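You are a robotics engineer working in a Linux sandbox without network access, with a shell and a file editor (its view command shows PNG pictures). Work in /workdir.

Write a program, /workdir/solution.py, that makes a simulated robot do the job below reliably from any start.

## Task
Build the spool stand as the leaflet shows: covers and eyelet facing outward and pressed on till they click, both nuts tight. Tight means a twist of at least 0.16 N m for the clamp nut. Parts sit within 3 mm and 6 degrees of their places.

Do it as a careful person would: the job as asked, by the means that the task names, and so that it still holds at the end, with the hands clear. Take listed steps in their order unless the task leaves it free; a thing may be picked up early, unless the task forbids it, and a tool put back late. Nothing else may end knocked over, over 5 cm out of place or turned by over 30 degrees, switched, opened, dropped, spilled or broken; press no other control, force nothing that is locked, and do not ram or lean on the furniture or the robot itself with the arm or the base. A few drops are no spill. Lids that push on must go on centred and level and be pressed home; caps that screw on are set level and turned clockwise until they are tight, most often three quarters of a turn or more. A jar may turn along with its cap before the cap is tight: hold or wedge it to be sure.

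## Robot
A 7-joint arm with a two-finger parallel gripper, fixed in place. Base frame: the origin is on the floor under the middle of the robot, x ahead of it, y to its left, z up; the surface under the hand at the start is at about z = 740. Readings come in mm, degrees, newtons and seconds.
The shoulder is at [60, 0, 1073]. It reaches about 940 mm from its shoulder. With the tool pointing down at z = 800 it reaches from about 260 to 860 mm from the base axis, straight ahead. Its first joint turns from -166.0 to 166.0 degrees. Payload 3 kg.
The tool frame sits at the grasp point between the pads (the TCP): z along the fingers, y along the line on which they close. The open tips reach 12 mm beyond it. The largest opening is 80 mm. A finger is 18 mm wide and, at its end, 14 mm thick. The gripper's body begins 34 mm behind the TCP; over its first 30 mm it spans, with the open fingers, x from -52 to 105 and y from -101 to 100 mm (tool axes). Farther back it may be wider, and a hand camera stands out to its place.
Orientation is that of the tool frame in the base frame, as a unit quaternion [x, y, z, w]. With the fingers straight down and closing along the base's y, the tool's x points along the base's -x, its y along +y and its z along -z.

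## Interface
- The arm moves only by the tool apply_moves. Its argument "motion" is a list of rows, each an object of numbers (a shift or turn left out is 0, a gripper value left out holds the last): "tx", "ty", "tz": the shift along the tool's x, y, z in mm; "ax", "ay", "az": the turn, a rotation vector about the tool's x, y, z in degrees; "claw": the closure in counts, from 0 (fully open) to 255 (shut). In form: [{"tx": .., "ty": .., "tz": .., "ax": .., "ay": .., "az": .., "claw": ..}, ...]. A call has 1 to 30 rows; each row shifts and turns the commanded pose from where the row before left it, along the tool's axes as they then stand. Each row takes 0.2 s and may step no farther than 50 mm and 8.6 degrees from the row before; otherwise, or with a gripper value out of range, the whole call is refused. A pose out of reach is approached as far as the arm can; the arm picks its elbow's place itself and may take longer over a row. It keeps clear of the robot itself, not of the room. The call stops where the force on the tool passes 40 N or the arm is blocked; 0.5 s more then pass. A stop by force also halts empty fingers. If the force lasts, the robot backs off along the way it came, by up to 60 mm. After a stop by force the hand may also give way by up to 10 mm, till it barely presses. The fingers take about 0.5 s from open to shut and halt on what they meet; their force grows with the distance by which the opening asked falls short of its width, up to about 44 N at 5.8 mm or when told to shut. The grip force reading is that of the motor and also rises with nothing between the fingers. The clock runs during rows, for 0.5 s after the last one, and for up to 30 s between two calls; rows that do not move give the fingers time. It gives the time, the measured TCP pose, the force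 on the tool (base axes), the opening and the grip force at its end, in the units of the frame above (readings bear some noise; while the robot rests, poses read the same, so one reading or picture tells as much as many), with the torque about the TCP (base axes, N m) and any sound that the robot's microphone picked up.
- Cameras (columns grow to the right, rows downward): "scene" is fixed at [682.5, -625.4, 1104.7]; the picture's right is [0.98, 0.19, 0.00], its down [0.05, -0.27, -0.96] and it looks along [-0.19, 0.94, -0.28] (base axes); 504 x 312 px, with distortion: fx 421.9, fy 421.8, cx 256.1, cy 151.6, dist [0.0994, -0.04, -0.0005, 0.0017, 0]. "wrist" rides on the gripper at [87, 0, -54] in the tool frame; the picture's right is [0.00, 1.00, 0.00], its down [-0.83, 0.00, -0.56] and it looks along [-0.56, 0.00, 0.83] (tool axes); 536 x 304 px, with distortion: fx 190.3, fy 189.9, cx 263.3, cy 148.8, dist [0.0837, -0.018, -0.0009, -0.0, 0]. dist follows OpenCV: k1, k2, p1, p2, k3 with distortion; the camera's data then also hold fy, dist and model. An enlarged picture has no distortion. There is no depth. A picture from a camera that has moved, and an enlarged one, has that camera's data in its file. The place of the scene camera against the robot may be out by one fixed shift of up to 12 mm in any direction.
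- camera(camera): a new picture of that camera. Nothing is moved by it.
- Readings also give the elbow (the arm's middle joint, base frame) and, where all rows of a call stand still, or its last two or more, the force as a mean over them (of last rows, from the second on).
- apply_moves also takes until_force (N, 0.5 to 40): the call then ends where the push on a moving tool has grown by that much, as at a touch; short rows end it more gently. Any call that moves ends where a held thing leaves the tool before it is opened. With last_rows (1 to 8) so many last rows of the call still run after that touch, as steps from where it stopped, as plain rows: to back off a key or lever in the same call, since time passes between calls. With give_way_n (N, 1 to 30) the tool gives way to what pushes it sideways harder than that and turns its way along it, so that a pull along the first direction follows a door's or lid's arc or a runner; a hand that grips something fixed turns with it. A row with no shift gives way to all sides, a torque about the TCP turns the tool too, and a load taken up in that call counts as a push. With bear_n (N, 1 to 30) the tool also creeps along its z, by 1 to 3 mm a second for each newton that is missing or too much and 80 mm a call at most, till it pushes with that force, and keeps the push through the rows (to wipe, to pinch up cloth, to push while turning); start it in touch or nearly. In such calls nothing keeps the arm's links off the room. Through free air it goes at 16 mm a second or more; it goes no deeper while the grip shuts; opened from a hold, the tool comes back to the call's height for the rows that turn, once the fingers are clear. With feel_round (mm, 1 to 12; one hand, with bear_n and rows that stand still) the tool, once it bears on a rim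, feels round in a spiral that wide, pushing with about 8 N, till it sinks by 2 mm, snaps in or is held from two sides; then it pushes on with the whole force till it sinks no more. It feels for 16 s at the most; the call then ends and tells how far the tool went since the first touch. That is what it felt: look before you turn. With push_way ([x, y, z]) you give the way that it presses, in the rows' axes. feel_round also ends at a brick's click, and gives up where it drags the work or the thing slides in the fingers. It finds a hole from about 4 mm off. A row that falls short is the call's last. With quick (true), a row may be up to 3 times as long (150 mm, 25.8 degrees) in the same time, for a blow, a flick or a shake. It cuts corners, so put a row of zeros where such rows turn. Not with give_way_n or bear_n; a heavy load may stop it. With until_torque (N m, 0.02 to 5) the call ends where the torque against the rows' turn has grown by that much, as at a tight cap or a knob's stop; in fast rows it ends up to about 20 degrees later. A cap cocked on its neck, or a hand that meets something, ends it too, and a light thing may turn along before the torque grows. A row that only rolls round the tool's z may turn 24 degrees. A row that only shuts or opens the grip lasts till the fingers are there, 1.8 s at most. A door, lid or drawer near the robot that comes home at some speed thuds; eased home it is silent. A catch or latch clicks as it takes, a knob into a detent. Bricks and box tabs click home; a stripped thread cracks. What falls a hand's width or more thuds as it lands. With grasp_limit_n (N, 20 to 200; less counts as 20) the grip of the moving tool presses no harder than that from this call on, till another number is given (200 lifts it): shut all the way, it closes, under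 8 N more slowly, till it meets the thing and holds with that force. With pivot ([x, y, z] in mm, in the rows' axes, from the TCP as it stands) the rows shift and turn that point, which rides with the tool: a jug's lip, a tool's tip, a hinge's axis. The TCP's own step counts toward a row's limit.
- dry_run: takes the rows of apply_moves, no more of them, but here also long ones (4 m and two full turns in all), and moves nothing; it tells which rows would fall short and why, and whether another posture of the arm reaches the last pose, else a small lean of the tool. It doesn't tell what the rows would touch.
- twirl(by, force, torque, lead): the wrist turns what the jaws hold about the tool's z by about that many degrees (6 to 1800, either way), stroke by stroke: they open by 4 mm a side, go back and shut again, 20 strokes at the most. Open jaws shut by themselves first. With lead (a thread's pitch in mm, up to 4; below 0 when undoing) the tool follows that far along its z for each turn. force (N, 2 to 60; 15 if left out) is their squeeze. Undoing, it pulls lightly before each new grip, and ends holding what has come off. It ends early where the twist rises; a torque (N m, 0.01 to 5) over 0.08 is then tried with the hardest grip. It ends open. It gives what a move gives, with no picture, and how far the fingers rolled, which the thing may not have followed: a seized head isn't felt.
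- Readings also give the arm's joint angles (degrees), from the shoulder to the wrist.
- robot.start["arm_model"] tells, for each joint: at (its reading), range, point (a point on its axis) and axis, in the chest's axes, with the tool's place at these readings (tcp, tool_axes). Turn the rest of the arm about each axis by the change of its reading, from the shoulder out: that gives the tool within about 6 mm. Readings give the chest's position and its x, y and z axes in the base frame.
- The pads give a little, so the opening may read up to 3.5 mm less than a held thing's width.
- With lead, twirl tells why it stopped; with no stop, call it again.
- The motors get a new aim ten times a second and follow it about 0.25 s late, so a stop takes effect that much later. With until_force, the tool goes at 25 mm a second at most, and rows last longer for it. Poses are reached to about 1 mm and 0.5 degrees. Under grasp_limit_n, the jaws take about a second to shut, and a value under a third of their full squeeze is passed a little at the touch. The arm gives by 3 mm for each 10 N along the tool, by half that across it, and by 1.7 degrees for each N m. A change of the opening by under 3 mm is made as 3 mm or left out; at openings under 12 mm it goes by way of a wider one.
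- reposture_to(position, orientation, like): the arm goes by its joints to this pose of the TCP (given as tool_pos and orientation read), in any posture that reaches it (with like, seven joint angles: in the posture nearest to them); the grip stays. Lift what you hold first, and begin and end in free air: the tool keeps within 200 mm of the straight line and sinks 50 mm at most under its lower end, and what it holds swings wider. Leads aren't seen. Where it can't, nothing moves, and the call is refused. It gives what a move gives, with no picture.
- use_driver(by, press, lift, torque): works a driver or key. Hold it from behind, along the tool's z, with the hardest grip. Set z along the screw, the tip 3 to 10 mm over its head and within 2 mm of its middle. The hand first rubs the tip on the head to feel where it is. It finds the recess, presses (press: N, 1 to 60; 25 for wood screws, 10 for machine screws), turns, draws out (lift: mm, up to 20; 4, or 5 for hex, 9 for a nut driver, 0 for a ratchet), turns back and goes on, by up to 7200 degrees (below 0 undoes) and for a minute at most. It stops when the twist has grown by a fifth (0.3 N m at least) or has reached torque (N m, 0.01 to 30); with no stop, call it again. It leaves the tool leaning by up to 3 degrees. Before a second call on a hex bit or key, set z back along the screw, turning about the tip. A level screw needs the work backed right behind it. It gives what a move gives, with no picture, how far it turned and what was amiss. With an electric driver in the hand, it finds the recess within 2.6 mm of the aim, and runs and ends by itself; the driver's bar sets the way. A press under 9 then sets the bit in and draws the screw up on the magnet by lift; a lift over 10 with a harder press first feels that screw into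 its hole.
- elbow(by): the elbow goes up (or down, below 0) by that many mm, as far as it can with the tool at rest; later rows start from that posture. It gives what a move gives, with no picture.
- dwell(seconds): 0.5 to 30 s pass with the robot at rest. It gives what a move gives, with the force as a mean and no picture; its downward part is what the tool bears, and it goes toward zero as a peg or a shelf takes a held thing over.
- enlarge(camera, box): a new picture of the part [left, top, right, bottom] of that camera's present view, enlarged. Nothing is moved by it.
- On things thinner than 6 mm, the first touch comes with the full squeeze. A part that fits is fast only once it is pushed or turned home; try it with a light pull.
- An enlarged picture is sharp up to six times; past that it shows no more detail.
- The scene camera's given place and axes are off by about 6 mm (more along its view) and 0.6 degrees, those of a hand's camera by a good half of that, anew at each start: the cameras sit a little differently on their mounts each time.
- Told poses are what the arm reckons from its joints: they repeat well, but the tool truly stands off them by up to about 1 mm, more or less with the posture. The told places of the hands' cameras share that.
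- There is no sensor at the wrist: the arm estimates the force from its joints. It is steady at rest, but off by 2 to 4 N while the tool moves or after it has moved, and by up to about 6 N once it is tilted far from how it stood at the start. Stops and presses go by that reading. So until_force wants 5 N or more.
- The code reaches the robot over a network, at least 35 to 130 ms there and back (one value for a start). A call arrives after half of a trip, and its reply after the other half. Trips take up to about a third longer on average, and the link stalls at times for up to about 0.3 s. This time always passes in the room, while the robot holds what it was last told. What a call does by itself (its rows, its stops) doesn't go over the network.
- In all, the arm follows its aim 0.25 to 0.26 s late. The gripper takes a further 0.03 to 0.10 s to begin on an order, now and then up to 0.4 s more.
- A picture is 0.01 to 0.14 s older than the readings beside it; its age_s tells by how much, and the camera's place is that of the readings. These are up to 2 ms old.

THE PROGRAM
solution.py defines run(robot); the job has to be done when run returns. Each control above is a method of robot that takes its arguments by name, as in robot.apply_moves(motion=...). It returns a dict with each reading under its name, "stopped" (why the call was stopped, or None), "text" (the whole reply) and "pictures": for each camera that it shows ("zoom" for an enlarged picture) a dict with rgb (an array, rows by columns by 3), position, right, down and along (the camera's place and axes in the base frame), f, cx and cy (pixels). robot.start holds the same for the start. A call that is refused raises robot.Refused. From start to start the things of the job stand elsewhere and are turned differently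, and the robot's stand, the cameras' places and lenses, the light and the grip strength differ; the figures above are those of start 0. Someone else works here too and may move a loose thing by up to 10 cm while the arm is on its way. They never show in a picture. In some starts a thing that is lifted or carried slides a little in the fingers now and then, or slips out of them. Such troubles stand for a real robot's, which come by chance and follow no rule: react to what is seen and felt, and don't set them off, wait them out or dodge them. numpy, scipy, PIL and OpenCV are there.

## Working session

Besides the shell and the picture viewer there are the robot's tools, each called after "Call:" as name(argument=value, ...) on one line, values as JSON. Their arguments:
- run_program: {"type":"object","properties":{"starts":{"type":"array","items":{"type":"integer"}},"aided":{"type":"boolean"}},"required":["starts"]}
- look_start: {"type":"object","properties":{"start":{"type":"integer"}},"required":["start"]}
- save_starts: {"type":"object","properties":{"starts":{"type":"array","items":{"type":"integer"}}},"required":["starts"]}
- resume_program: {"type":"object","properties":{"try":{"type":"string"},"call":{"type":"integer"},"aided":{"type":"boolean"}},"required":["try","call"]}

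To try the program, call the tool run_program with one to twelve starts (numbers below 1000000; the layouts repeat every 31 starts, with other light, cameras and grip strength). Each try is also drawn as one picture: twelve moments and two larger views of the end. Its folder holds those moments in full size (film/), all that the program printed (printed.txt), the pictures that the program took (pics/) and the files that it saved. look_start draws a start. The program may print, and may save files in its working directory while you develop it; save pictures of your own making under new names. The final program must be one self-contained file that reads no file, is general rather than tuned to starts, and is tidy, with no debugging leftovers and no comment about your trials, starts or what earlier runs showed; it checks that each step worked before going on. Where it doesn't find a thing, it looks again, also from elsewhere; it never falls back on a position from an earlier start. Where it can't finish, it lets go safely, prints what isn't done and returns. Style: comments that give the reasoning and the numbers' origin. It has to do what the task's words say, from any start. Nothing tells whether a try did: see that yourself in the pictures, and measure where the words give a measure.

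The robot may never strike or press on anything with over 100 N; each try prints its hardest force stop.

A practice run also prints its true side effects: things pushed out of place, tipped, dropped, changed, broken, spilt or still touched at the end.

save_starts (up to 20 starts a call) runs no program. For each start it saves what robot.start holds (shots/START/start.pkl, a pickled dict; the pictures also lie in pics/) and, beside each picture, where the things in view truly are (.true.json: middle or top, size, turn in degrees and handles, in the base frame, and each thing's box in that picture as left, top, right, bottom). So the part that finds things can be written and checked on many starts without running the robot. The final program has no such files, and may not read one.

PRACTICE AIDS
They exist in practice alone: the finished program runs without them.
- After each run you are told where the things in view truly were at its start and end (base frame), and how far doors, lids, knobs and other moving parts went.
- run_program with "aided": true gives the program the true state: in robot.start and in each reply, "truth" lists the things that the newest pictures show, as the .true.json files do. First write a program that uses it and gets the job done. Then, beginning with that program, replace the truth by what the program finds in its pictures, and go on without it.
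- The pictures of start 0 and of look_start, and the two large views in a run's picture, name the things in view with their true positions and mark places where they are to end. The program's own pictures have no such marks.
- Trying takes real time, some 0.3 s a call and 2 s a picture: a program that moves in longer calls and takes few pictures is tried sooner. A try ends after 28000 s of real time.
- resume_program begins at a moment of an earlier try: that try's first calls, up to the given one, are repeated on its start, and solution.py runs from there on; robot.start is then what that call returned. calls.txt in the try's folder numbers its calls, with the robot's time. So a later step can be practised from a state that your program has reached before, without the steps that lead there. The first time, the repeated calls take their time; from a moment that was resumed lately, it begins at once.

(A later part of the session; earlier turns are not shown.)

```bash
cd /workdir/runs; for f in 030_start5 033_start12 033_start4 037_start35 044_start164 046_start222 046_start224; do echo "=== $f"; grep -B6 -A5 'passed its limit' $f/log.txt | sed 's/(the readings are from after the stop); the commanded pose is now the measured one//' | cut -c1-190; done
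```

```text
=== 030_start5
306 #256 plan rail 17.1 w 23.7 tcp [3 12 20.5] z [-0.5 0 -0.87] cam -0.45 to ([257 552 748] [0 0 1])
312 #259 locate rail 5 0.24 [2.5 6 -1.1] [479.4 731 753.1] [0 0 1]
312 #260 locate rail 22 0.61 [2.5 13.3 -1.3] [479.4 738.2 752.9] [0.07 0 1]
312 #260 plan rail 17.6 w 23.7 tcp [3 12 20.5] z [-0.5 0 -0.87] cam -0.44 to ([257 552 748] [0 0 1])
317 #262 locate rail 5 0.72 [-0.4 -0.3 0.1] [478.9 737.9 753] [0.07 0.01 1]
324 #268 grip -10.8 33.6 [-1.4 -1.68 -2.74] [0 0.1 -0.1] [1 0.4 4.2] [47.4 74.5 21.7 54.8 -9.5 31.3 -33.3]
325 #269 ! stopped in row 1: the force on the tool passed its limit at 40 N  {'stops so far': '1 the hardest at 40 N'} [0.9 -0.9 0.2]
325 #269 SETBACK the fingers missed the rail
326 #270 ! None {'stops so far': '1 the hardest at 40 N'} [-0.5 1.3 -1.0]
327 #271 ! None {'stops so far': '1 the hardest at 40 N'} [-0.7 1.3 -0.7]
327 #271 STEP 0 rail 541
327 #271 plan rail 18.0 w 23.7 tcp [24 12 19.5] z [-0.71 0 -0.71] cam 0.65 to ([454 593 748] [0 0 1])
=== 033_start12
1017 #712 locate cover 5 0.88 [-0.8 -0.4 0.3] [501.1 420.8 748.6] [0.02 0.21 0.98]
1025 #718 grip -1.1 34.3 [0.01 -0.54 -0.49] [0.2 0.3 0.1] [0.1 -0.9 2.1] [87.7 58.9 -40 98.6 -11 42.3 -64.3]
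1030 #722 inspect 0.62 0.88 0.6 [([0.2 0.1 -0.4] [0 -0.4 0.1]) ([1.2 0.3 -1.2] [-0.1 -1 0])]
1040 #729 put [0.18 -0.18 0.48] [-0.2 -0.1 0] [39.9 55 5.3 79.8 29.7 64.7 -132.8]
1045 #732 plan cover 0.0 w 48.4 tcp [32.8 27 2.5] z [0 -1 0] cam 0.0 to None
1049 #735 locate cover 5 0.85 [-1.2 -1.1 0] [459.4 495.3 765.7] [0 1 0]
1050 #736 ! stopped in row 1: the force on the tool passed its limit at 40 N  {'stops so far': '1 the hardest at 40 N'} [0.4 -1.0 1.3]
1050 #736 SETBACK stopped in row 1: the force on the tool passed its limit at 40 N 
1051 #737 ! None {'stops so far': '1 the hardest at 40 N'} [0.2 -1.4 1.2]
1055 #738 ! None {'stops so far': '1 the hardest at 40 N'} [0.2 -1.1 0.8]
1056 #744 ! None {'stops so far': '1 the hardest at 40 N'} [0.3 -1.1 1.2]
1056 #744 STEP 6 cover 2109
1060 #745 ! None {'stops so far': '1 the hardest at 40 N'} [0.9 -1.2 0.1]
=== 033_start4
455 #298 base 0.79 [-0.18 0 -0.13] [0.04 -0.06 0.06] 740.04
455 #298 host 0.73 [0.33 -0.12 0.86] [2.1 0.1 -0.1]
455 #299 confirm bearing 0.98 [0 -0.3 0.4] [0.2 -0.2 0]
456 #300 STEP 3 bearing 1017
456 #300 plan bearing 6.1 w 21.8 tcp [0 6.5 11] z [0 -0.81 -0.59] cam 0.81 to ([645 201 759] [0 1 0])
465 #303 locate bearing 5 0.85 [0.4 -0.8 0] [397.5 463.7 755] [0 0 1]
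466 #304 ! stopped in row 1: the force on the tool passed its limit at 113 N  {'stops so far': '1 the hardest at 113 N'} [-1.6 -0.3 2.0]
466 #304 SETBACK stopped in row 1: the force on the tool passed its limit at 113 N 
468 #305 ! None {'stops so far': '1 the hardest at 113 N'} [-0.5 0.0 0.3]
471 #306 ! None {'stops so far': '1 the hardest at 113 N'} [2.1 -1.1 -2.0]
472 #312 ! None {'stops so far': '1 the hardest at 113 N'} [2.1 -1.1 -2.0]
472 #312 STEP 3 bearing 1041
472 #312 plan bearing 8.8 w 21.8 tcp [0 4.5 12] z [0 -0.54 -0.84] cam -0.54 to ([230 560 759] [0 1 0])
--
663 #462 ! None {'stops so far': '1 the hardest at 113 N'} [0.9 0.7 -2.3]
663 #462 STEP 5 bearing 1390
663 #462 plan bearing 7.5 w 21.8 tcp [0 5 14.5] z [0 -0.84 -0.54] cam 0.84 to ([626 194 759] [0 1 0])
666 #463 ! None {'stops so far': '1 the hardest at 113 N'} [0.9 0.7 -2.3]
669 #464 ! None {'stops so far': '1 the hardest at 113 N'} [1.0 1.0 -0.2]
669 #465 locate bearing 5 0.92 [0.3 -0.1 0] [397.8 463.6 755] [0 0 1]
670 #466 ! stopped in row 1: the force on the tool passed its limit at 107 N  {'stops so far': '2 the hardest at 113 N'} [0.0 0.4 -1.7]
670 #466 SETBACK stopped in row 1: the force on the tool passed its limit at 107 N 
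671 #467 ! None {'stops so far': '2 the hardest at 113 N'} [0.9 -0.1 -1.8]
675 #468 ! None {'stops so far': '2 the hardest at 113 N'} [1.0 -0.4 -0.9]
676 #474 ! None {'stops so far': '2 the hardest at 113 N'} [1.1 -0.5 -0.9]
676 #474 STEP 5 bearing 1415
676 #474 plan bearing 7.9 w 21.8 tcp [0 6 11] z [0 -0.78 -0.63] cam 0.78 to ([641 193 759] [0 1 0])
679 #475 ! None {'stops so far': '2 the hardest at 113 N'} [1.1 -0.5 -1.0]
683 #476 ! None {'stops so far': '2 the hardest at 113 N'} [1.7 2.1 0.0]
683 #477 locate bearing 5 0.85 [-0.5 -0.2 0] [397.3 463.4 755] [0 0 1]
684 #478 ! stopped in row 1: the force on the tool passed its limit at 96 N  {'stops so far': '3 the hardest at 113 N'} [-0.1 1.2 -1.8]
684 #478 SETBACK stopped in row 1: the force on the tool passed its limit at 96 N 
685 #479 ! None {'stops so far': '3 the hardest at 113 N'} [0.1 0.9 -1.5]
689 #480 ! None {'stops so far': '3 the hardest at 113 N'} [1.8 0.5 -2.0]
690 #486 ! None {'stops so far': '3 the hardest at 113 N'} [1.8 0.5 -2.0]
690 #486 STEP 5 bearing 1436
690 #486 plan bearing 8.0 w 21.8 tcp [0 6.5 11] z [0 -0.81 -0.59] cam 0.81 to ([626 194 759] [0 1 0])
693 #487 ! None {'stops so far': '3 the hardest at 113 N'} [1.7 0.5 -2.0]
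697 #488 ! None {'stops so far': '3 the hardest at 113 N'} [0.6 0.5 3.0]
697 #489 locate bearing 5 0.87 [0.3 0 0] [397.6 463.4 755] [0 0 1]
698 #490 ! stopped in row 1: the force on the tool passed its limit at 115 N  {'stops so far': '4 the hardest at 115 N'} [-0.3 -1.6 1.2]
698 #490 SETBACK stopped in row 1: the force on the tool passed its limit at 115 N 
699 #491 ! None {'stops so far': '4 the hardest at 115 N'} [0.0 0.9 0.2]
703 #492 ! None {'stops so far': '4 the hardest at 115 N'} [-0.2 0.7 -0.3]
704 #498 ! None {'stops so far': '4 the hardest at 115 N'} [-0.1 0.7 -0.3]
704 #498 STEP 5 bearing 1457
704 #498 plan bearing 8.5 w 21.8 tcp [0 4.5 12] z [0 -0.54 -0.84] cam -0.54 to ([658 180 759] [0 1 0])
=== 037_start35
176 #95 plan guide 4.7 w 21.8 tcp [0 29.5 17] z [0 -0.45 -0.89] cam -0.45 to ([660 186 748] [0 1 0])
191 #98 locate guide 5 0.85 [0 0.1 0.1] [224.1 545.1 753] [0 0 1]
198 #105 grip -0.8 41.2 [-0.65 -0.32 0.21] [0 0 0.4] [-0.7 -0.7 0.1] [27 45.6 39.7 122 -0.6 22.4 -94]
213 #116 put [-0.41 -0.17 -0.08] [-0.2 0.3 -0.3] [39.9 61.9 -9.6 75 -42.7 85.7 -40.1]
218 #119 plan guide 0.5 w 9.8 tcp [0 46 5] z [0 -1 0] cam 0.0 to None
223 #122 locate guide 5 0.81 [0 0 0] [658.9 190.8 776.2] [0 1 0]
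230 #129 ! stopped in row 1: the force on the tool passed its limit at 40 N  [-0.8 -0.9 0.9]
230 #129 grip 0.3 41.0 [-0.18 0.26 0.3] [-0.2 -0.1 -0.2] [-0.8 -0.9 0.9] [20.5 37.5 -2.9 108.7 3.5 33.7 11.5]
237 #133 inspect 0.9 0.18 0.24 4.4 [([-0.2 0 -0.2] [0 0.2 0]) ([3.8 0 2.4] [0.1 9.6 0])]
237 #133 inspect 0.8 0.18 0.24 2.1 [([-0.2 0 -0.2] [0 0.2 0]) ([-2.3 0.5 2.9] [-0.5 -7.2 -1.6])]
237 #133 inspect 0.6 0.18 0.54 14.4 [([-0.2 0 -0.2] [0 0.2 0]) ([-10.6 0 -5.2] [0 -58.3 -0.1])]
237 #133 SETBACK can't make out the guide in the hand
=== 044_start164
2318 #1608 seed cover [667 191] 0.25 ([657.4 179.6 743.7] [0 0 1])
2318 #1608 cost inf
2318 #1608 rescues 7 [(11.0) (14.0) (14.0)]
2318 #1608 plan cover w 39.75198683231383 tcp [-11.2 14.2 14.6] z [0.69 0.33 -0.64] cam 0.77 to ([808 217 748] [0 0 1])
2331 #1611 toppled? 0.11 0.19 [0 0 1]
2331 #1611 locate cover 5 0.11 [0.5 2.6 14.6] [631.6 258.4 766.3] [0.26 0 0.97]
2340 #1618 ! stopped in row 1: the force on the tool passed its limit at 49 N  [-3.8 1.5 5.4]
2340 #1618 grip -15.3 43.8 [-0.16 0.19 -1.17] [-0.1 0 0.3] [-3.8 1.5 5.4] [-23.3 51.3 42.3 114.9 58 20.7 46.2]
2342 #1620 SETBACK Setback('the cover has slipped')
2342 #1620 STEP 6 cover 5668
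2349 #1621 ! None {'heard': 'thud'} [0.7 -0.9 -1.2]
2396 #1657 seed cover [558 389] 0.37 ([556.3 390.9 751.8] [0 0 1])
=== 046_start222
2779 #1787 left -0.04 3.7 [0 0 0]
2796 #1801 base 0.76 [-0.3 0 0.17] [0 0 0.2] 740.31
2796 #1801 host 0.74 [0.33 -0.02 0.25] [0.2 0.2 -0.1]
2801 #1804 squeeze 26 26.4 0.0 [1.1 -0.3 0.9] 2
2802 #1805 squeeze 22.5 22.3 0.0 [1.1 -0.2 0.9] 2
2803 #1806 squeeze 19 20.2 2.8 [1 -0.2 0.8] 2
2804 #1807 ! stopped in row 1: the force on the tool passed its limit at 40 N  {'heard': 'snap'} [0.5 0.9 1.0]
2804 #1807 squeeze 0 18.7 34.9 [0.5 0.9 1] 3
2813 #1813 base 0.59 [0.19 -0.13 -0.05] [-0.03 -0.02 -0.22] 740.25
2813 #1813 host 0.78 [-0.16 0.02 0.28] [0.9 0 -0.2]
2813 #1814 confirm eyelet 0.92 [-0.1 0.1 -0.1] [1 0.1 0]
2815 #1815 DONE 4482
=== 046_start224
879 #624 cost inf
879 #624 rescues 16 [(7.1) (7.1) (7.1)]
879 #624 plan bearing w 21.8 tcp [2.8 -2.8 17.5] z [0 0 -1] cam 0.0 to ([449 499 748] [0 0 1])
890 #627 toppled? 0.0 0.15 [0 0 1]
890 #627 locate bearing 5 0.0 [1.9 0 0] [487.9 340.6 751.5] [0 0 1]
897 #634 grip -1.6 39.2 [0.45 0.19 -0.2] [0.2 -0.1 0] [0.7 -0.1 1.4] [85 44.6 -43.3 121.7 54.8 36.1 47.2]
898 #635 ! stopped in row 2: the force on the tool passed its limit at 40 N  [-0.5 0.6 0.5]
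898 #635 SETBACK Setback('stopped in row 2: the force on the tool passed its limit at 40 N ')
904 #643 STEP 5 bearing 1588
904 #643 cost inf
904 #643 rescues 16 [(7.1) (7.1) (7.1)]
904 #643 plan bearing w 21.8 tcp [2.8 -2.8 17.5] z [0 0 -1] cam 0.0 to ([449 499 748] [0 0 1])
912 #646 toppled? 0.0 0.0 [0 0 1]
```

```bash
cd /workdir/runs; show(){ echo "== $1 $2"; head -2 $1/calls.txt | tr '\n' ';'; echo; awk -v k=$2 '{d=$2-t; t=$2; n++; if (n>=k-4 && n<=k+3) printf "%s:%s %.1f %s | ", n, $1, d, $4} END{print ""}' $1/calls.txt; }; show 037_start35 129; show 046_start222 1807; show 044_start164 1618; show 030_start5 269; show 033_start4 304; show 033_start4 466; show 033_start12 736; show 046_start224 635; grep -B12 -A6 "guide didn't go in" 033_start10/log.txt | cut -c1-200
```

```text
== 037_start35 129
1 4.0 s apply_moves;2 4.0 s enlarge;
125:125 1.0 apply_moves | 126:126 0.7 apply_moves | 127:127 1.0 apply_moves | 128:128 1.0 apply_moves | 129:129 0.7 apply_moves | 130:130 1.1 apply_moves | 131:131 1.0 apply_moves | 132:132 4.8 apply_moves | 
== 046_start222 1807
1 1.8 s apply_moves;2 1.9 s enlarge;
1803:1803 1.2 apply_moves | 1804:1804 0.9 apply_moves | 1805:1805 0.8 apply_moves | 1806:1806 0.8 apply_moves | 1807:1807 0.8 apply_moves | 1808:1808 1.4 apply_moves | 1809:1809 0.9 apply_moves | 1810:1810 2.8 apply_moves | 
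== 044_start164 1618
1 4.8 s apply_moves;2 4.9 s enlarge;
1614:1614 1.0 apply_moves | 1615:1615 0.8 apply_moves | 1616:1616 1.1 apply_moves | 1617:1617 1.0 apply_moves | 1618:1618 1.2 apply_moves | 1619:1619 1.2 apply_moves | 1620:1620 1.0 apply_moves | 1621:1621 6.8 apply_moves | 
== 030_start5 269
1 1.8 s apply_moves;2 1.9 s enlarge;
265:265 0.9 apply_moves | 266:266 1.0 apply_moves | 267:267 1.0 apply_moves | 268:268 0.9 apply_moves | 269:269 1.3 apply_moves | 270:270 1.4 apply_moves | 271:271 0.8 apply_moves | 272:272 4.7 apply_moves | 
== 033_start4 304
1 3.2 s apply_moves;2 3.2 s enlarge;
300:300 0.8 apply_moves | 301:301 3.3 apply_moves | 302:302 6.0 apply_moves | 303:303 0.0 enlarge | 304:304 1.2 apply_moves | 305:305 1.2 apply_moves | 306:306 3.8 apply_moves | 307:307 0.0 enlarge | 
== 033_start4 466
1 3.2 s apply_moves;2 3.2 s enlarge;
462:462 0.8 apply_moves | 463:463 3.3 apply_moves | 464:464 2.7 apply_moves | 465:465 0.0 enlarge | 466:466 1.0 apply_moves | 467:467 1.2 apply_moves | 468:468 3.7 apply_moves | 469:469 0.1 enlarge | 
== 033_start12 736
1 3.8 s apply_moves;2 3.9 s enlarge;
732:732 1.8 apply_moves | 733:733 1.5 apply_moves | 734:734 2.2 apply_moves | 735:735 0.1 enlarge | 736:736 1.1 apply_moves | 737:737 1.1 apply_moves | 738:738 4.0 apply_moves | 739:739 0.1 enlarge | 
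== 046_start224 635
1 5.0 s apply_moves;2 5.0 s enlarge;
631:631 1.0 apply_moves | 632:632 0.9 apply_moves | 633:633 0.9 apply_moves | 634:634 1.0 apply_moves | 635:635 0.9 apply_moves | 636:636 1.3 apply_moves | 637:637 3.7 apply_moves | 638:638 0.0 enlarge | 
2256 #1488 plan guide 0.1 w 23.8 tcp [0 48 5] z [0 -1 0] cam -0.0 to None
2260 #1491 locate guide 5 0.93 [-0.2 1.6 0.1] [704.4 -93.9 776.3] [0 1 -0.02]
2265 #1497 grip -0.6 38.8 [-0.39 0.38 0.02] [0 -0.2 0] [-1.5 0.9 -0.9] [-42.5 48.9 37.4 100.7 -38.9 44.3 -81.9]
2272 #1501 inspect 0.72 0.74 0.1 [([0.1 0.1 0.2] [0.1 -0.6 0]) ([-0.3 0.1 0.5] [0.2 -0.6 0])]
2272 #1502 base 0.77 [0.17 -0.5 0.24] [0.14 -0.05 -0.04] 740.11
2278 #1507 before [0.12 0.16 -15.1] [-0.03 -0.04 0.06] [16.3 33.7 23.9 116.9 -23.3 33.8 94.8]
2284 #1512 wiggle 14.7 4.6
2288 #1513 wiggle 14.7 3.2
2292 #1514 wiggle 14.7 4.6
2296 #1515 wiggle 14.7 5.0
2301 #1517 wiggle 14.6 6.0
2305 #1518 left 11.5 5.0
2306 #1519 SETBACK the guide didn't go in
2309 #1521 STEP 11 guide 4768
2309 #1521 plan guide 0.1 w 23.8 tcp [0.2 48.2 4.3] z [0 -1 0.01] cam 0.0 to None
2310 #1523 inspect 0.73 0.72 0.0 [([0 -0.1 0] [0 -0.3 0]) ([0 -0.2 0] [0 -0.4 0])]
2310 #1524 base 0.77 [-0.06 0.24 -0.11] [-0.01 0.02 0.06] 740.0
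2319 #1533 before [0.13 -0.43 -14.75] [0.08 0.07 -0.25] [15.8 33.9 24.4 116.8 -23.1 34 94.6]
2326 #1538 wiggle 14.5 3.9
```

```bash
cd /workdir/runs; python3 - <<'EOF'
# how often does a one-row move inside a run of one-row moves take >=1.15 s?
import glob
n=0
for d in sorted(glob.glob('04[3-7]_start*')):
    L=[l.split() for l in open(d+'/calls.txt')]
    T=[float(l[1]) for l in L]; D=[b-a for a,b in zip([0]+T,T)]
    for i in range(2,len(D)-2):
        if all(0.65<D[j]<0.87 and L[j][3]=='apply_moves' for j in (i-1,i+1,i+2)):
            n+=1
            if 1.15<D[i]<2 : print(d,L[i][0],[round(x,1) for x in D[i-4:i+4]])
print(n)
EOF
```

```text
043_start130 1182 [0.8, 1.0, 12.0, 0.8, 1.2, 0.7, 0.8, 0.8]
047_start21 944 [0.9, 0.9, 13.3, 0.8, 1.4, 0.7, 0.8, 0.7]
047_start22 985 [1.2, 1.0, 11.8, 0.8, 1.2, 0.8, 0.8, 0.7]
047_start25 1117 [0.8, 1.0, 12.6, 0.8, 1.4, 0.8, 0.8, 0.8]
047_start26 1482 [2.3, 1.2, 0.7, 0.8, 1.3, 0.7, 0.8, 0.8]
047_start28 1015 [4.5, 1.0, 13.6, 0.8, 1.3, 0.8, 0.7, 0.8]
047_start30 946 [0.7, 1.0, 12.2, 0.7, 1.3, 0.8, 0.7, 0.8]
2122
```

```bash
cd /workdir/runs; grep -n "def in_fingers" -A42 ../dev/e_find.py; grep -H 'inspect' 04[0-6]*/log.txt 03[7-9]*/log.txt | awk 'NF>8' | python3 -c "
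import sys,re
for l in sys.stdin:
    v=re.findall(r'\[(-?[\d.]+) (-?[\d.]+) (-?[\d.]+)\]',l)
    if len(v)>=2:
        s=[float(x) for x in v[-2]]; r=[float(x) for x in v[-1]]
        if max(map(abs,s))>3 or max(map(abs,r))>5: print(l.strip()[:170])
" | head -70
```

```text
372:def in_fingers(shape, expected, tool, view):
373-    """The pose of a held part, and its match.
374-
375-    Between flat pads it mostly slides and turns along them, but a knock may also cock it.
376-    The farther a pose is from the one expected, the better it has to fit.
377-    """
378-    frame, pads = tool[:3, :3], apply(tool, 5 * Z)
379-
380-    def slid(turns, reach):
381-        rests = [turned(expected, turn(frame[:, 1], a), pads) for a in turns]
382-        shifts = grid((reach, 9), 0.75, frame[:, [0, 2, 1]])
383-        # A slide along the line of sight hardly shows, so it is taken to have been downward.
384-        toll = 0.11 / reach * np.linalg.norm(shifts * (1, 1, 0.3), axis=1)
385-        return best_fit(shape, scan(shape, rests, shifts, [view], 0.75, toll)[:3], [view],
386-                        (1, 0.3, 1, 0.5, 2, 0.3), (1.5, 1, 0.7, 0.5), frame=frame)
387-
388-    def cocked():
389-        starts = [shifted(turned(expected, turn(frame @ spin, 1), pads), down * frame[:, 2])
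390-                  for spin in box((-4, 0, 4), (-8, 0, 8), (-3, 0, 3)) for down in (0, 3)]
391-        return best_fit(shape, starts, [view], (1, 0.7, 1, 1.5, 2, 1.5), (2.5, 1.5, 1, 0.7, 0.5),
392-                        frame=frame)
393-
394-    T, quality = fit(shape, expected, [view], (0.5, 0.25, 0.5, 0.3, 1, 0.3), (1.2, 0.8, 0.5, 0.5),
395-                     frame=frame)
396-    for below, margin, search in (
397-            (0.9, 0.1, lambda: slid(range(-12, 13, 3), 9)), (0.8, 0.15, cocked),
398-            (0.6, 0.15, lambda: slid(range(-90, 91, 4), max(9, 0.25 * shape.radius)))):
399-        if quality < below:
400-            other, better = search()
401-            apart = view.project(apply(T, shape.points)) - view.project(apply(other, shape.points))
402-            apart = np.linalg.norm(apart, axis=1).mean() / view.scale(pads)
403-            LOG('  inspect', below, round(quality, 2), round(better, 2), round(apart, 1), [(((apply(P, shape.middle) - apply(expected, shape.middle)) @ frame).round(1), (rotation_vector(P[:3, :3] @ expected[:3, :3].T) @ frame).round(1)) for P in (T, other)])  # build:dev
404-            if better > max(quality + margin, 0.55) and apart > (0.5 if quality < 0.7 else 1):
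405-                T, quality = other, better
406-    return T, quality
040_start63/log.txt:434 #319 inspect 0.9 0.57 0.99 4.3 [([-0.1 0 -0.3] [0 0.3 0]) ([1.6 0.2 3.7] [0 0.7 0])]
040_start65/log.txt:470 #351 inspect 0.9 0.16 0.96 4.0 [([0 0 -0.1] [0 0.2 0]) ([3.1 0.5 2.6] [0 2.9 0])]
040_start65/log.txt:821 #653 inspect 0.9 0.19 0.96 3.5 [([-0.2 0 -0.3] [0 0.1 0]) ([1 0.4 3.1] [0 1.9 0])]
040_start72/log.txt:258 #153 inspect 0.9 0.9 0.98 0.8 [([0.2 0.3 0.2] [0 -0.1 0]) ([0.7 0.3 1] [0.1 5.9 0])]
040_start72/log.txt:486 #346 inspect 0.9 0.26 0.94 3.2 [([-0.3 0 -0.4] [0 0.1 0]) ([-0.2 0.1 3.3] [0 -3.3 0])]
040_start74/log.txt:810 #625 inspect 0.9 0.14 0.96 2.5 [([-0.2 0 -0.3] [0 0.2 0]) ([-1.3 0 3.5] [0 0.7 0])]
040_start76/log.txt:590 #400 inspect 0.9 0.23 0.83 3.9 [([0 0 0] [0 0 0]) ([1 -0.6 3.9] [0 2.1 0])]
041_start101/log.txt:193 #103 inspect 0.9 0.79 0.87 0.6 [([-0.2 0 0] [0 1.4 0]) ([0.4 0 -0.4] [0.2 5.1 -0.1])]
041_start101/log.txt:642 #399 inspect 0.9 0.44 0.97 3.0 [([0 0 -0.1] [0 0.2 0]) ([-0.5 0.8 3.7] [0 -0.7 0])]
041_start105/log.txt:385 #225 inspect 0.9 0.38 0.41 9.6 [([-0.2 0.4 0.1] [0.5 -0.7 0.1]) ([-3.1 0.3 -6.2] [0.4 9.2 -0.2])]
041_start105/log.txt:1176 #781 inspect 0.9 0.64 0.59 1.6 [([-0.2 0.6 -0.5] [0 0.2 0.2]) ([-1.1 0.1 4] [0 -3.1 -0.3])]
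041_start109/log.txt:296 #169 inspect 0.9 0.45 0.82 2.3 [([0.5 0.1 0.6] [0 0.6 0]) ([-0.1 0.4 3] [-0.2 9.4 0])]
041_start110/log.txt:2143 #1250 inspect 0.9 0.88 0.99 1.3 [([0.4 0 0.7] [0 -0.4 0]) ([-0.3 0 3.1] [0 7.4 0])]
041_start111/log.txt:359 #225 inspect 0.9 0.66 0.49 2.6 [([0.2 0.4 0] [0.5 0 0.1]) ([-2.6 0.3 3.4] [0.3 -5.6 -0.1])]
041_start95/log.txt:129 #59 inspect 0.9 0.52 0.8 1.3 [([0 0 0.5] [0 1 0]) ([-0.8 0 1.8] [0 6.2 0])]
041_start95/log.txt:337 #183 inspect 0.8 0.74 0.95 1.5 [([-0.4 -0.3 -0.1] [0.2 0 0]) ([-0.3 -0.2 -0.6] [2.2 -5.3 3.4])]
041_start95/log.txt:409 #231 inspect 0.9 0.69 0.54 4.2 [([0 0.3 -0.2] [0.7 -0.2 0.3]) ([-2.7 0 4.8] [1.1 5.3 0.2])]
041_start96/log.txt:986 #676 inspect 0.9 0.24 0.54 3.6 [([-0.3 0.2 0.3] [0.1 -0.4 -0.2]) ([2.2 -0.3 2.8] [-1 5.6 0.3])]
041_start96/log.txt:1017 #700 inspect 0.8 0.25 0.81 3.5 [([-0.1 -0.2 0.1] [0 0.6 0.2]) ([-0.4 -0.3 3.8] [2.2 -0.6 0.4])]
041_start96/log.txt:1096 #759 inspect 0.9 0.59 0.75 4.8 [([0 -0.1 0.4] [0 -0.6 -0.2]) ([-0.2 -0.2 -4.8] [0 -5.3 -0.2])]
041_start97/log.txt:539 #329 inspect 0.9 0.84 0.94 0.8 [([0.2 0 0.5] [0 -0.1 0]) ([0.6 0 1.1] [0 6.1 0])]
041_start97/log.txt:3037 #2104 inspect 0.9 0.18 0.86 4.1 [([-0.3 0 -0.3] [0 -0.3 0]) ([-0.1 -0.1 4.4] [0.2 2.2 -0.1])]
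041_start98/log.txt:1942 #1148 inspect 0.9 0.78 0.79 0.8 [([-0.5 0.5 -0.5] [0 -0.5 0.2]) ([-5.5 0.1 3] [0.2 -0.7 0])]
043_start125/log.txt:1238 #796 inspect 0.9 0.46 0.97 2.7 [([0.6 0.3 0.9] [0 -0.2 0.1]) ([1.5 0.6 3.9] [0.1 -0.1 0])]
043_start128/log.txt:477 #295 inspect 0.9 0.56 0.95 1.1 [([0.2 0.1 0.1] [0 0 0]) ([0.6 0.7 0.9] [0.1 6.1 0])]
043_start128/log.txt:487 #297 inspect 0.9 0.9 1.0 0.6 [([-0.4 -0.2 -0.4] [0 -0.5 0]) ([-1.3 -0.2 -0.3] [0 -10.7 0])]
043_start128/log.txt:518 #320 inspect 0.9 0.52 0.99 0.7 [([0.3 -0.1 0.3] [0 0 0]) ([-0.7 0.3 1.4] [0 -8.8 0])]
043_start128/log.txt:645 #425 inspect 0.9 0.49 0.54 1.7 [([-0.1 0 -0.1] [0 -0.2 0]) ([0 0.4 -2] [0 -8 0.1])]
043_start128/log.txt:703 #478 inspect 0.9 0.87 1.0 0.6 [([-0.6 0 -0.6] [0 1.3 0]) ([3.4 0 -4] [0.1 3.2 0])]
043_start130/log.txt:359 #199 inspect 0.8 0.71 0.74 1.4 [([0.5 0.1 -0.5] [0 -0.5 0]) ([1 0.5 -1.1] [2.1 -6.1 1.8])]
043_start130/log.txt:569 #357 inspect 0.9 0.87 0.96 1.0 [([-0.5 0 -0.8] [0 0 0]) ([-3.5 0 0] [0.1 -4.6 0])]
043_start131/log.txt:360 #222 inspect 0.9 0.87 0.97 1.0 [([-0.1 0 -0.2] [0 -0.1 0]) ([6.3 0 -4.7] [0 6.3 0])]
043_start132/log.txt:679 #443 inspect 0.9 0.89 1.0 0.6 [([-0.5 0 -0.4] [-0.1 1.5 0.1]) ([2.4 0 -3.2] [0 3.2 0])]
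043_start132/log.txt:935 #630 inspect 0.9 0.23 0.51 4.3 [([0.1 0 -0.1] [0.1 0.5 0]) ([0.1 0.2 4.5] [-0.2 -1.5 0.2])]
043_start132/log.txt:935 #630 inspect 0.8 0.23 0.94 3.4 [([0.1 0 -0.1] [0.1 0.5 0]) ([0.2 -0.4 3.3] [-2.2 -0.1 -0.3])]
043_start133/log.txt:418 #229 inspect 0.8 0.3 0.54 3.1 [([-0.1 0.1 0.2] [0 -0.5 0]) ([-3.4 1 5.2] [-2.6 -4.8 0])]
043_start135/log.txt:775 #524 inspect 0.8 0.57 0.78 1.0 [([0 0 0.1] [0 0 0]) ([0 0.7 0.7] [0 5.6 -3.9])]
043_start135/log.txt:866 #607 inspect 0.9 0.74 0.92 0.4 [([0 0.1 0.2] [0 -0.4 0]) ([-0.2 0.2 0.4] [0 -5.6 0.1])]
043_start135/log.txt:2308 #1409 inspect 0.8 0.59 0.97 1.8 [([-0.3 0.1 -0.1] [0.1 -1 0]) ([-0.7 1.8 0.1] [-5.3 -1.8 -0.3])]
043_start138/log.txt:321 #176 inspect 0.9 0.54 0.48 4.3 [([0 0.7 -0.2] [0.6 0.1 0]) ([-1.5 0.5 6.1] [0.3 3.8 0])]
043_start138/log.txt:321 #176 inspect 0.6 0.54 0.49 37.5 [([0 0.7 -0.2] [0.6 0.1 0]) ([-3.7 0.1 -8.6] [0 46.7 -0.2])]
043_start139/log.txt:319 #176 inspect 0.9 0.52 0.74 1.3 [([0.1 0.3 1.5] [0 -0.7 0]) ([-0.4 0.4 4.2] [-0.2 -3 -0.1])]
043_start139/log.txt:319 #176 inspect 0.8 0.74 0.72 0.1 [([-0.4 0.4 4.2] [-0.2 -3 -0.1]) ([-0.4 0.5 4.1] [-0.7 -3 -0.3])]
043_start139/log.txt:839 #611 inspect 0.9 0.89 0.97 0.5 [([-0.5 0 -0.4] [0 2.4 0]) ([1.3 0 -1.8] [0.1 6.3 0])]
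043_start93/log.txt:1094 #733 inspect 0.9 0.83 0.86 4.6 [([0 0.3 -0.3] [0 -0.1 -0.1]) ([0.2 0 -5.7] [0 -4.3 0.1])]
044_start155/log.txt:268 #152 inspect 0.9 0.35 0.44 2.4 [([-0.1 -0.6 0] [-0.2 -0.2 0]) ([-3 -0.4 4.6] [0 0.3 0])]
044_start156/log.txt:288 #160 inspect 0.9 0.32 0.89 2.7 [([0.1 0.1 -0.2] [0 0 0]) ([-0.1 0 -2.4] [-0.1 -5.1 0])]
044_start156/log.txt:493 #272 inspect 0.9 0.41 0.44 5.3 [([-0.1 -0.4 0.2] [-0.1 -0.5 -0.2]) ([-0.2 -0.2 6.1] [-0.2 5.8 -0.5])]
044_start156/log.txt:868 #506 inspect 0.9 0.82 0.99 0.5 [([-0.3 0 -0.3] [0 1.1 0]) ([3 0 -3.1] [0.2 2.4 0])]
044_start157/log.txt:193 #109 inspect 0.9 0.68 0.58 3.7 [([-0.1 -0.5 -0.2] [-0.7 -0.3 0]) ([0 -0.4 3.8] [-0.6 3.9 0])]
044_start157/log.txt:2480 #1865 inspect 0.9 0.87 0.99 0.7 [([-0.3 0 -0.3] [0 1.3 0]) ([3.9 0 -4.1] [-0.1 2.3 0])]
044_start158/log.txt:834 #541 inspect 0.9 0.86 0.98 0.9 [([-0.6 0 -0.5] [0 1.8 0]) ([4.1 0 -4.9] [-0.1 3.2 0])]
044_start160/log.txt:871 #567 inspect 0.9 0.9 0.99 0.7 [([0.1 -0.1 0.1] [0 0.3 0]) ([2.4 -0.2 -2] [0 -9.2 0])]
044_start160/log.txt:1854 #1299 inspect 0.8 0.51 0.86 2.0 [([0.4 0.5 0.6] [-0.1 0.2 0.3]) ([1.6 0.8 -1.1] [-5.1 2.5 0.8])]
044_start160/log.txt:1903 #1325 inspect 0.9 0.17 0.32 7.9 [([0.1 0 0] [-0.1 0 0.1]) ([7.9 0 4.1] [-0.1 -5 0.2])]
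044_start160/log.txt:1903 #1325 inspect 0.8 0.17 0.68 6.7 [([0.1 0 0] [-0.1 0 0.1]) ([4.9 -0.3 4.6] [-4.5 8.4 0.9])]
044_start160/log.txt:1916 #1327 inspect 0.8 0.73 0.93 1.4 [([0.2 -0.1 -0.1] [0 0.4 0]) ([0.4 0 -1] [2.6 -9 2.7])]
044_start163/log.txt:715 #488 inspect 0.9 0.52 0.94 1.2 [([-0.1 0 0] [0 -0.3 0]) ([-1.6 0.2 0.8] [0 -15.1 0])]
044_start163/log.txt:759 #515 inspect 0.9 0.45 0.94 2.8 [([0.1 0 0] [0 0.7 0]) ([-0.6 -0.1 3.6] [0 -1.1 0])]
044_start164/log.txt:1550 #1024 inspect 0.9 0.6 0.68 2.1 [([-0.6 -0.1 -0.3] [0.1 1.4 -0.1]) ([-4.2 0.1 3.4] [0 4.8 0])]
044_start164/log.txt:2868 #2020 inspect 0.9 0.46 0.52 5.7 [([0.2 -0.7 0.1] [-0.2 -0.4 0.1]) ([-0.4 -0.4 7.4] [-0.3 1.2 0.1])]
044_start164/log.txt:2868 #2020 inspect 0.6 0.46 0.52 5.1 [([0.2 -0.7 0.1] [-0.2 -0.4 0.1]) ([0.6 -0.5 5.8] [-0.4 3 0])]
044_start164/log.txt:3092 #2175 inspect 0.9 0.36 0.97 2.3 [([0.1 0 0.2] [0 -0.1 0]) ([-0.5 -0.2 3.4] [0 4.3 0])]
044_start167/log.txt:941 #575 inspect 0.9 0.19 0.46 3.6 [([0.1 0 -0.1] [0 0.4 0]) ([-2 0.5 5.2] [-0.3 -5.6 0.1])]
044_start167/log.txt:941 #575 inspect 0.8 0.19 0.74 3.2 [([0.1 0 -0.1] [0 0.4 0]) ([-1.4 0.6 3.8] [-2.9 -4 -0.6])]
044_start167/log.txt:2098 #1384 inspect 0.9 0.25 0.84 3.0 [([-0.1 -0.2 0.1] [0.1 -0.1 0.1]) ([-0.4 -0.2 3.4] [1 -0.4 0])]
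044_start170/log.txt:1963 #1415 inspect 0.9 0.51 0.96 1.8 [([0 0 0] [0 0 0]) ([0.9 0.1 1.5] [0 7.1 0])]
044_start170/log.txt:2002 #1440 inspect 0.9 0.44 0.98 1.3 [([0 0 -0.2] [0 0 0]) ([-0.5 0.1 -1.4] [0 -5.4 0])]
044_start173/log.txt:339 #209 inspect 0.9 0.41 0.44 4.9 [([0 0.5 -0.1] [0.1 0.1 0]) ([-0.3 0.4 5.8] [0.3 3.4 0.1])]
045_start186/log.txt:490 #261 inspect 0.9 0.41 0.49 6.4 [([0.1 0.6 -0.2] [0.3 0 -0.2]) ([-1.1 0.2 8.4] [0.9 -0.1 -0.1])]Traceback (most recent call last):
  File "<string>", line 7, in <module>
    if max(map(abs,s))>3 or max(map(abs,r))>5: print(l.strip()[:170])
                                               ~~~~~^^^^^^^^^^^^^^^^^
BrokenPipeError: [Errno 32] Broken pipe
```

```bash
cd /workdir/runs; for d in 04[3-6]_start*; do echo "$d $(grep -c SETBACK $d/log.txt) $(tail -1 $d/printed.txt | cut -c1-110)"; done; sed -n 1,12p ../solution.py; grep -c . ../solution.py
```

```text
043_start125 2 done
043_start128 0 done
043_start130 0 done
043_start131 0 done
043_start132 1 done
043_start133 1 failed error("OpenCV(4.12.0) /io/opencv/modules/imgproc/src/imgwarp.cpp:1703: error: (-215:Assertion failed) !
043_start134 0 done
043_start135 3 done
043_start137 0 done
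043_start138 0 done
043_start139 14 failed Setback('no way to take the cover') 6
043_start93 0 done
044_start155 10 failed Setback('no rail in sight') 1
044_start156 12 failed Setback('no cover in sight') 6
044_start157 19 failed Setback('no way to take the cover') 6
044_start158 10 failed Setback('no cover in sight') 7
044_start160 8 enough
044_start163 17 failed Setback('no way to take the cover') 6
044_start164 17 failed Setback('no cover in sight') 7
044_start167 11 failed Setback('no cover in sight') 6
044_start170 14 failed Setback('the fingers missed the cover') 6
044_start171 11 failed Setback('no cover in sight') 7
044_start172 11 failed Setback("stopped in row 3: the force on the tool changed by as much as was asked; the commanded pose no
044_start173 10 failed Setback('no cover in sight') 6
045_start186 5 enough
045_start187 13 failed Setback("the base wasn't where it had been") 2
045_start188 0 enough
045_start189 0 enough
045_start190 3 enough
045_start191 0 enough
045_start192 10 failed Setback("stopped in row 8: the force on the tool changed by as much as was asked; the commanded pose no
045_start193 9 enough
045_start199 1 enough
045_start200 0 enough
045_start203 1 enough
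045_start205 1 enough
046_start217 0 done
046_start218 10 failed Setback('the fingers missed the bar') 8
046_start219 10 failed Setback('no way to take the bearing') 5
046_start220 10 failed Setback('the fingers missed the bar') 8
046_start221 10 failed Setback('no way to take the rail') 1
046_start222 2 done
046_start223 11 enough
046_start224 9 done
046_start225 13 failed Setback("the base wasn't where it had been") 9
046_start226 11 failed Setback("stopped in row 3: the force on the tool changed by as much as was asked; the commanded pose no
046_start227 10 failed Setback('no good hold on the bar') 8
046_start228 11 failed Setback('stopped in row 6: the held thing left the tool; the commanded pose is now the measured one') 1
"""Builds the spool stand: rails, bearings, covers, clamp bar, nuts, guide and eyelet, in that order.

Things are found by fitting the edges of solid models to enlarged pictures from the hand's camera.
A part that lies flat but is built in upright is first stood up on a board and then taken anew.
Each part is looked at in the fingers, slid in by feel, and looked at again in its seat. When a
step goes wrong, the hand backs out, the table is looked over, and the step begins again.
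"""
import collections
import contextlib
import copy
import functools
import itertools
2219
```

```bash
cd /workdir/runs; ls */joints.txt | wc -l; python3 - <<'EOF'
import glob,re,numpy as np
tot=0;hits=[]
for f in sorted(glob.glob('*/joints.txt')):
    d=f.split('/')[0]
    try: C={int(l.split()[0]):(float(l.split()[1]),l.split()[3]) for l in open(d+'/calls.txt')}
    except: continue
    R=np.array([[float(x) for x in re.findall(r'-?[\d.]+',l)] for l in open(f)])
    for a,b in zip(R,R[1:]):
        if np.linalg.norm(a[1:4]-b[1:4])<3 and b[0]==a[0]+1 and abs(a[10]-b[10])<30:
            tot+=1
            k=int(b[0])
            if np.linalg.norm(a[11:14]-b[11:14])>8 and k in C and k-1 in C: hits.append((d,k,round(C[k][0]-C[k-1][0],1),C[k][1],(b[1:4]-a[1:4]).round(1),a[4:11],(b[4:11]-a[4:11]).round(1)))
print(tot,len(hits))
np.set_printoptions(suppress=True,linewidth=200)
for h in hits[:40]: print(*h)
EOF
```

```text
49
21055 98
043_start125 670 1.7 apply_moves [ 2.  -0.5  1.9] [  -1.6   33.    35.1  117.2  -29.8   38.7 -137.4] [ -4.2   1.8   4.4  -0.6  -3.8   1.6 -21.4]
043_start125 1031 12.4 twirl [0.2 0.2 0.1] [ 16.1  37.5  18.3 110.4 -19.5  35.2 -33. ] [ 3.9 -0.7 -3.9  0.3  4.3 -1.  18.3]
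043_start125 1033 1.2 apply_moves [ 0.2 -0.3 -0.1] [ 20.   36.8  14.4 110.7 -15.2  34.2 -14.7] [ -3.9   0.7   3.9  -0.3  -4.4   0.8 -18.5]
043_start125 1204 13.6 twirl [-0.5 -0.9  0. ] [  9.   22.6  17.4 137.5 -17.8  21.9 -32.8] [ 5.1 -0.7 -4.5  0.5  4.5 -0.7 20.8]
043_start125 1206 1.4 apply_moves [0.4 0.6 0.5] [ 14.1  21.9  12.9 138.  -13.3  21.2 -12. ] [ -5.    0.6   4.4  -0.4  -5.    0.7 -20.7]
043_start125 1221 12.3 twirl [ 0.1 -0.1  0. ] [  9.1  22.6  17.3 137.6 -18.1  21.7 -33.2] [ 5.3 -0.6 -4.6  0.3  5.  -0.8 21.6]
043_start125 1223 1.4 apply_moves [ 0.3 -0.3  0.3] [ 14.4  22.   12.7 137.9 -13.1  20.9 -11.6] [ -5.4   0.6   4.7  -0.5  -4.9   1.2 -21.4]
043_start128 1048 13.1 twirl [ 0.2  1.  -0.1] [ 15.7  41.3  16.6 102.9 -17.6  38.3 -32.4] [ 4.6 -0.7 -4.8  0.   4.8 -0.6 22.1]
043_start128 1050 1.4 apply_moves [ 0.2 -1.2 -0.4] [ 20.3  40.6  11.8 102.9 -12.8  37.7 -10.3] [ -4.7   0.9   5.   -0.4  -4.9   1.3 -22.9]
043_start128 1055 12.5 twirl [-0.1 -0.1 -0.1] [ 15.7  41.4  16.7 102.5 -17.5  38.9 -32.7] [ 5.  -1.1 -5.5  0.7  6.  -1.5 25.8]
043_start128 1057 1.3 apply_moves [ 0.2 -0.3  0. ] [ 20.7  40.3  11.2 103.2 -11.5  37.4  -6.9] [ -5.1   1.    5.6  -0.4  -6.1   1.1 -26. ]
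043_start128 1059 12.8 twirl [-0.5 -0.3  0.3] [ 15.6  41.3  16.7 102.8 -17.6  38.4 -32.9] [ 4.8 -1.  -5.1  0.5  5.3 -0.8 23.8]
043_start128 1061 1.4 apply_moves [0.9 0.3 0. ] [ 20.4  40.3  11.6 103.3 -12.3  37.6  -9.1] [ -4.6   1.    4.9  -0.6  -5.4   0.9 -23.2]
043_start128 1197 12.7 twirl [ 0.1 -1.4  0.3] [ 23.6  37.2  19.8 111.4 -20.9  35.  -27.7] [ 3.3 -0.9 -3.4  0.6  3.4 -1.1 15.7]
043_start128 1199 1.1 apply_moves [-0.2  1.1 -0.4] [ 26.9  36.3  16.4 112.  -17.5  33.9 -12. ] [ -3.2   0.8   3.3  -0.4  -3.8   0.7 -15.7]
043_start130 256 1.6 apply_moves [-0.9  0.   2.3] [   9.    53.7   34.8   81.1  -33.8   55.7 -133.3] [ -2.4   1.1   3.6   0.   -3.4   1.3 -21.9]
043_start130 797 1.6 apply_moves [ 1.2 -0.4  1.5] [  27.4   49.3   10.3   79.9  -10.    51.6 -145.1] [ -3.5   0.7   4.6  -0.7  -4.4   1.1 -21. ]
043_start130 994 12.1 twirl [ 0.   0.1 -0.2] [ 16.2  38.4  17.  108.1 -17.6  35.9 -31.3] [ 4.1 -0.7 -4.2  0.3  4.2 -0.8 19.1]
043_start130 996 1.1 apply_moves [ 0.1  0.1 -1. ] [ 20.3  37.7  12.8 108.4 -13.4  35.1 -12.2] [ -3.7   0.8   3.9  -0.3  -4.4   0.6 -18.2]
043_start130 1004 11.9 twirl [0.  0.1 0. ] [ 16.3  38.6  17.  107.9 -17.5  36.  -30.9] [ 4.  -0.7 -4.1  0.2  3.9 -0.6 18.3]
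043_start130 1006 1.2 apply_moves [0.3 0.  0.2] [ 20.3  37.9  12.9 108.1 -13.6  35.4 -12.6] [ -3.7   0.6   3.8  -0.2  -4.5   0.6 -18.2]
043_start130 1180 12.0 twirl [ 0.  -0.1 -0.1] [ 25.9  60.3  15.1  66.3 -15.7  55.5 -37.3] [ 2.4 -0.7 -3.8  0.5  3.8 -0.9 20.5]
043_start130 1182 1.2 apply_moves [-0.4 -0.4  0.3] [ 28.3  59.6  11.3  66.8 -11.9  54.6 -16.8] [ -2.4   0.5   3.7   0.   -3.9   0.4 -20.5]
043_start131 913 12.5 twirl [-0.2  0.   0. ] [ 13.8  33.1  17.5 118.2 -18.5  31.3 -30.5] [ 4.2 -0.8 -4.2  0.4  5.2 -1.1 20.1]
043_start131 915 1.4 apply_moves [ 0.  -0.2 -0.3] [ 18.   32.3  13.3 118.6 -13.3  30.2 -10.4] [ -4.3   0.8   4.2  -0.5  -5.3   1.3 -20.3]
043_start131 932 12.7 twirl [ 0.2  0.3 -0.1] [ 14.2  33.   17.  118.4 -18.3  30.9 -30.4] [ 4.5 -0.7 -4.3  0.1  5.  -0.6 20.5]
043_start131 934 1.3 apply_moves [-0.2  0.1 -0.3] [ 18.7  32.3  12.7 118.5 -13.3  30.3  -9.9] [ -4.6   0.8   4.5  -0.3  -4.9   0.8 -20.5]
043_start131 1094 12.6 twirl [-0.4 -0.1 -0.3] [ 21.8  30.1  21.8 124.8 -22.4  29.2 -29.1] [ 4.1 -0.8 -3.8  0.5  2.5 -1.2 15.8]
043_start131 1096 1.2 apply_moves [ 0.8 -0.1  0.1] [ 25.9  29.3  18.  125.3 -19.9  28.  -13.3] [ -4.    0.7   3.5  -0.1  -3.    0.3 -15.5]
043_start131 1098 12.1 twirl [-0.3 -0.2 -0.4] [ 21.9  30.   21.6 125.1 -22.8  28.5 -28.8] [ 4.2 -0.7 -3.9  0.3  3.2 -0.8 16.8]
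043_start131 1100 1.2 apply_moves [0.  0.4 0.3] [ 26.1  29.3  17.7 125.4 -19.6  27.7 -12. ] [ -4.    0.7   3.8  -0.3  -3.6   0.8 -16.6]
043_start132 956 11.5 twirl [-0.2  0.1  0.1] [ 19.5  25.2  20.7 133.7 -22.   24.4 -26.5] [ 3.3 -0.6 -2.9  0.2  2.2 -0.7 12.6]
043_start132 958 1.0 apply_moves [ 0.1 -0.4 -0.2] [ 22.8  24.6  17.8 133.9 -19.8  23.7 -13.9] [ -3.3   0.5   2.8   0.1  -2.4  -0.1 -12.6]
043_start132 960 11.5 twirl [-0.7  0.  -0.1] [ 19.4  25.1  20.7 134.  -22.2  23.6 -26.5] [ 2.8 -0.4 -2.5  0.2  3.  -0.2 11.9]
043_start132 962 1.1 apply_moves [0.5 0.1 0. ] [ 22.2  24.7  18.2 134.2 -19.2  23.4 -14.6] [ -2.9   0.5   2.5  -0.3  -2.8   0.5 -11.7]
043_start132 1159 14.1 twirl [0.2 0.  0.3] [  9.3  24.7  16.3 133.6 -17.2  23.4 -30.3] [ 5.3 -0.7 -4.8  0.5  6.3 -1.1 23.6]
043_start132 1161 1.4 apply_moves [ 0.2  0.4 -0.9] [ 14.6  24.   11.5 134.1 -10.9  22.3  -6.7] [ -5.4   0.8   4.8  -0.6  -6.2   0.9 -23.4]
043_start134 733 1.6 apply_moves [ 1.3 -0.8  0.7] [ -14.    55.4   57.1  100.6  -55.5   57.  -122.2] [ -1.3   1.7   2.   -0.3  -2.2   1.5 -22.3]
043_start134 939 11.9 twirl [ 0.   0.1 -0.1] [ 11.5  28.9  17.7 126.1 -18.6  27.2 -31.2] [ 4.  -0.5 -3.6  0.3  3.7 -0.6 16.2]
043_start134 941 1.2 apply_moves [-0.2  0.  -0.1] [ 15.5  28.4  14.1 126.4 -14.9  26.6 -15. ] [ -3.7   0.5   3.5  -0.2  -3.9   0.5 -15.8]
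```

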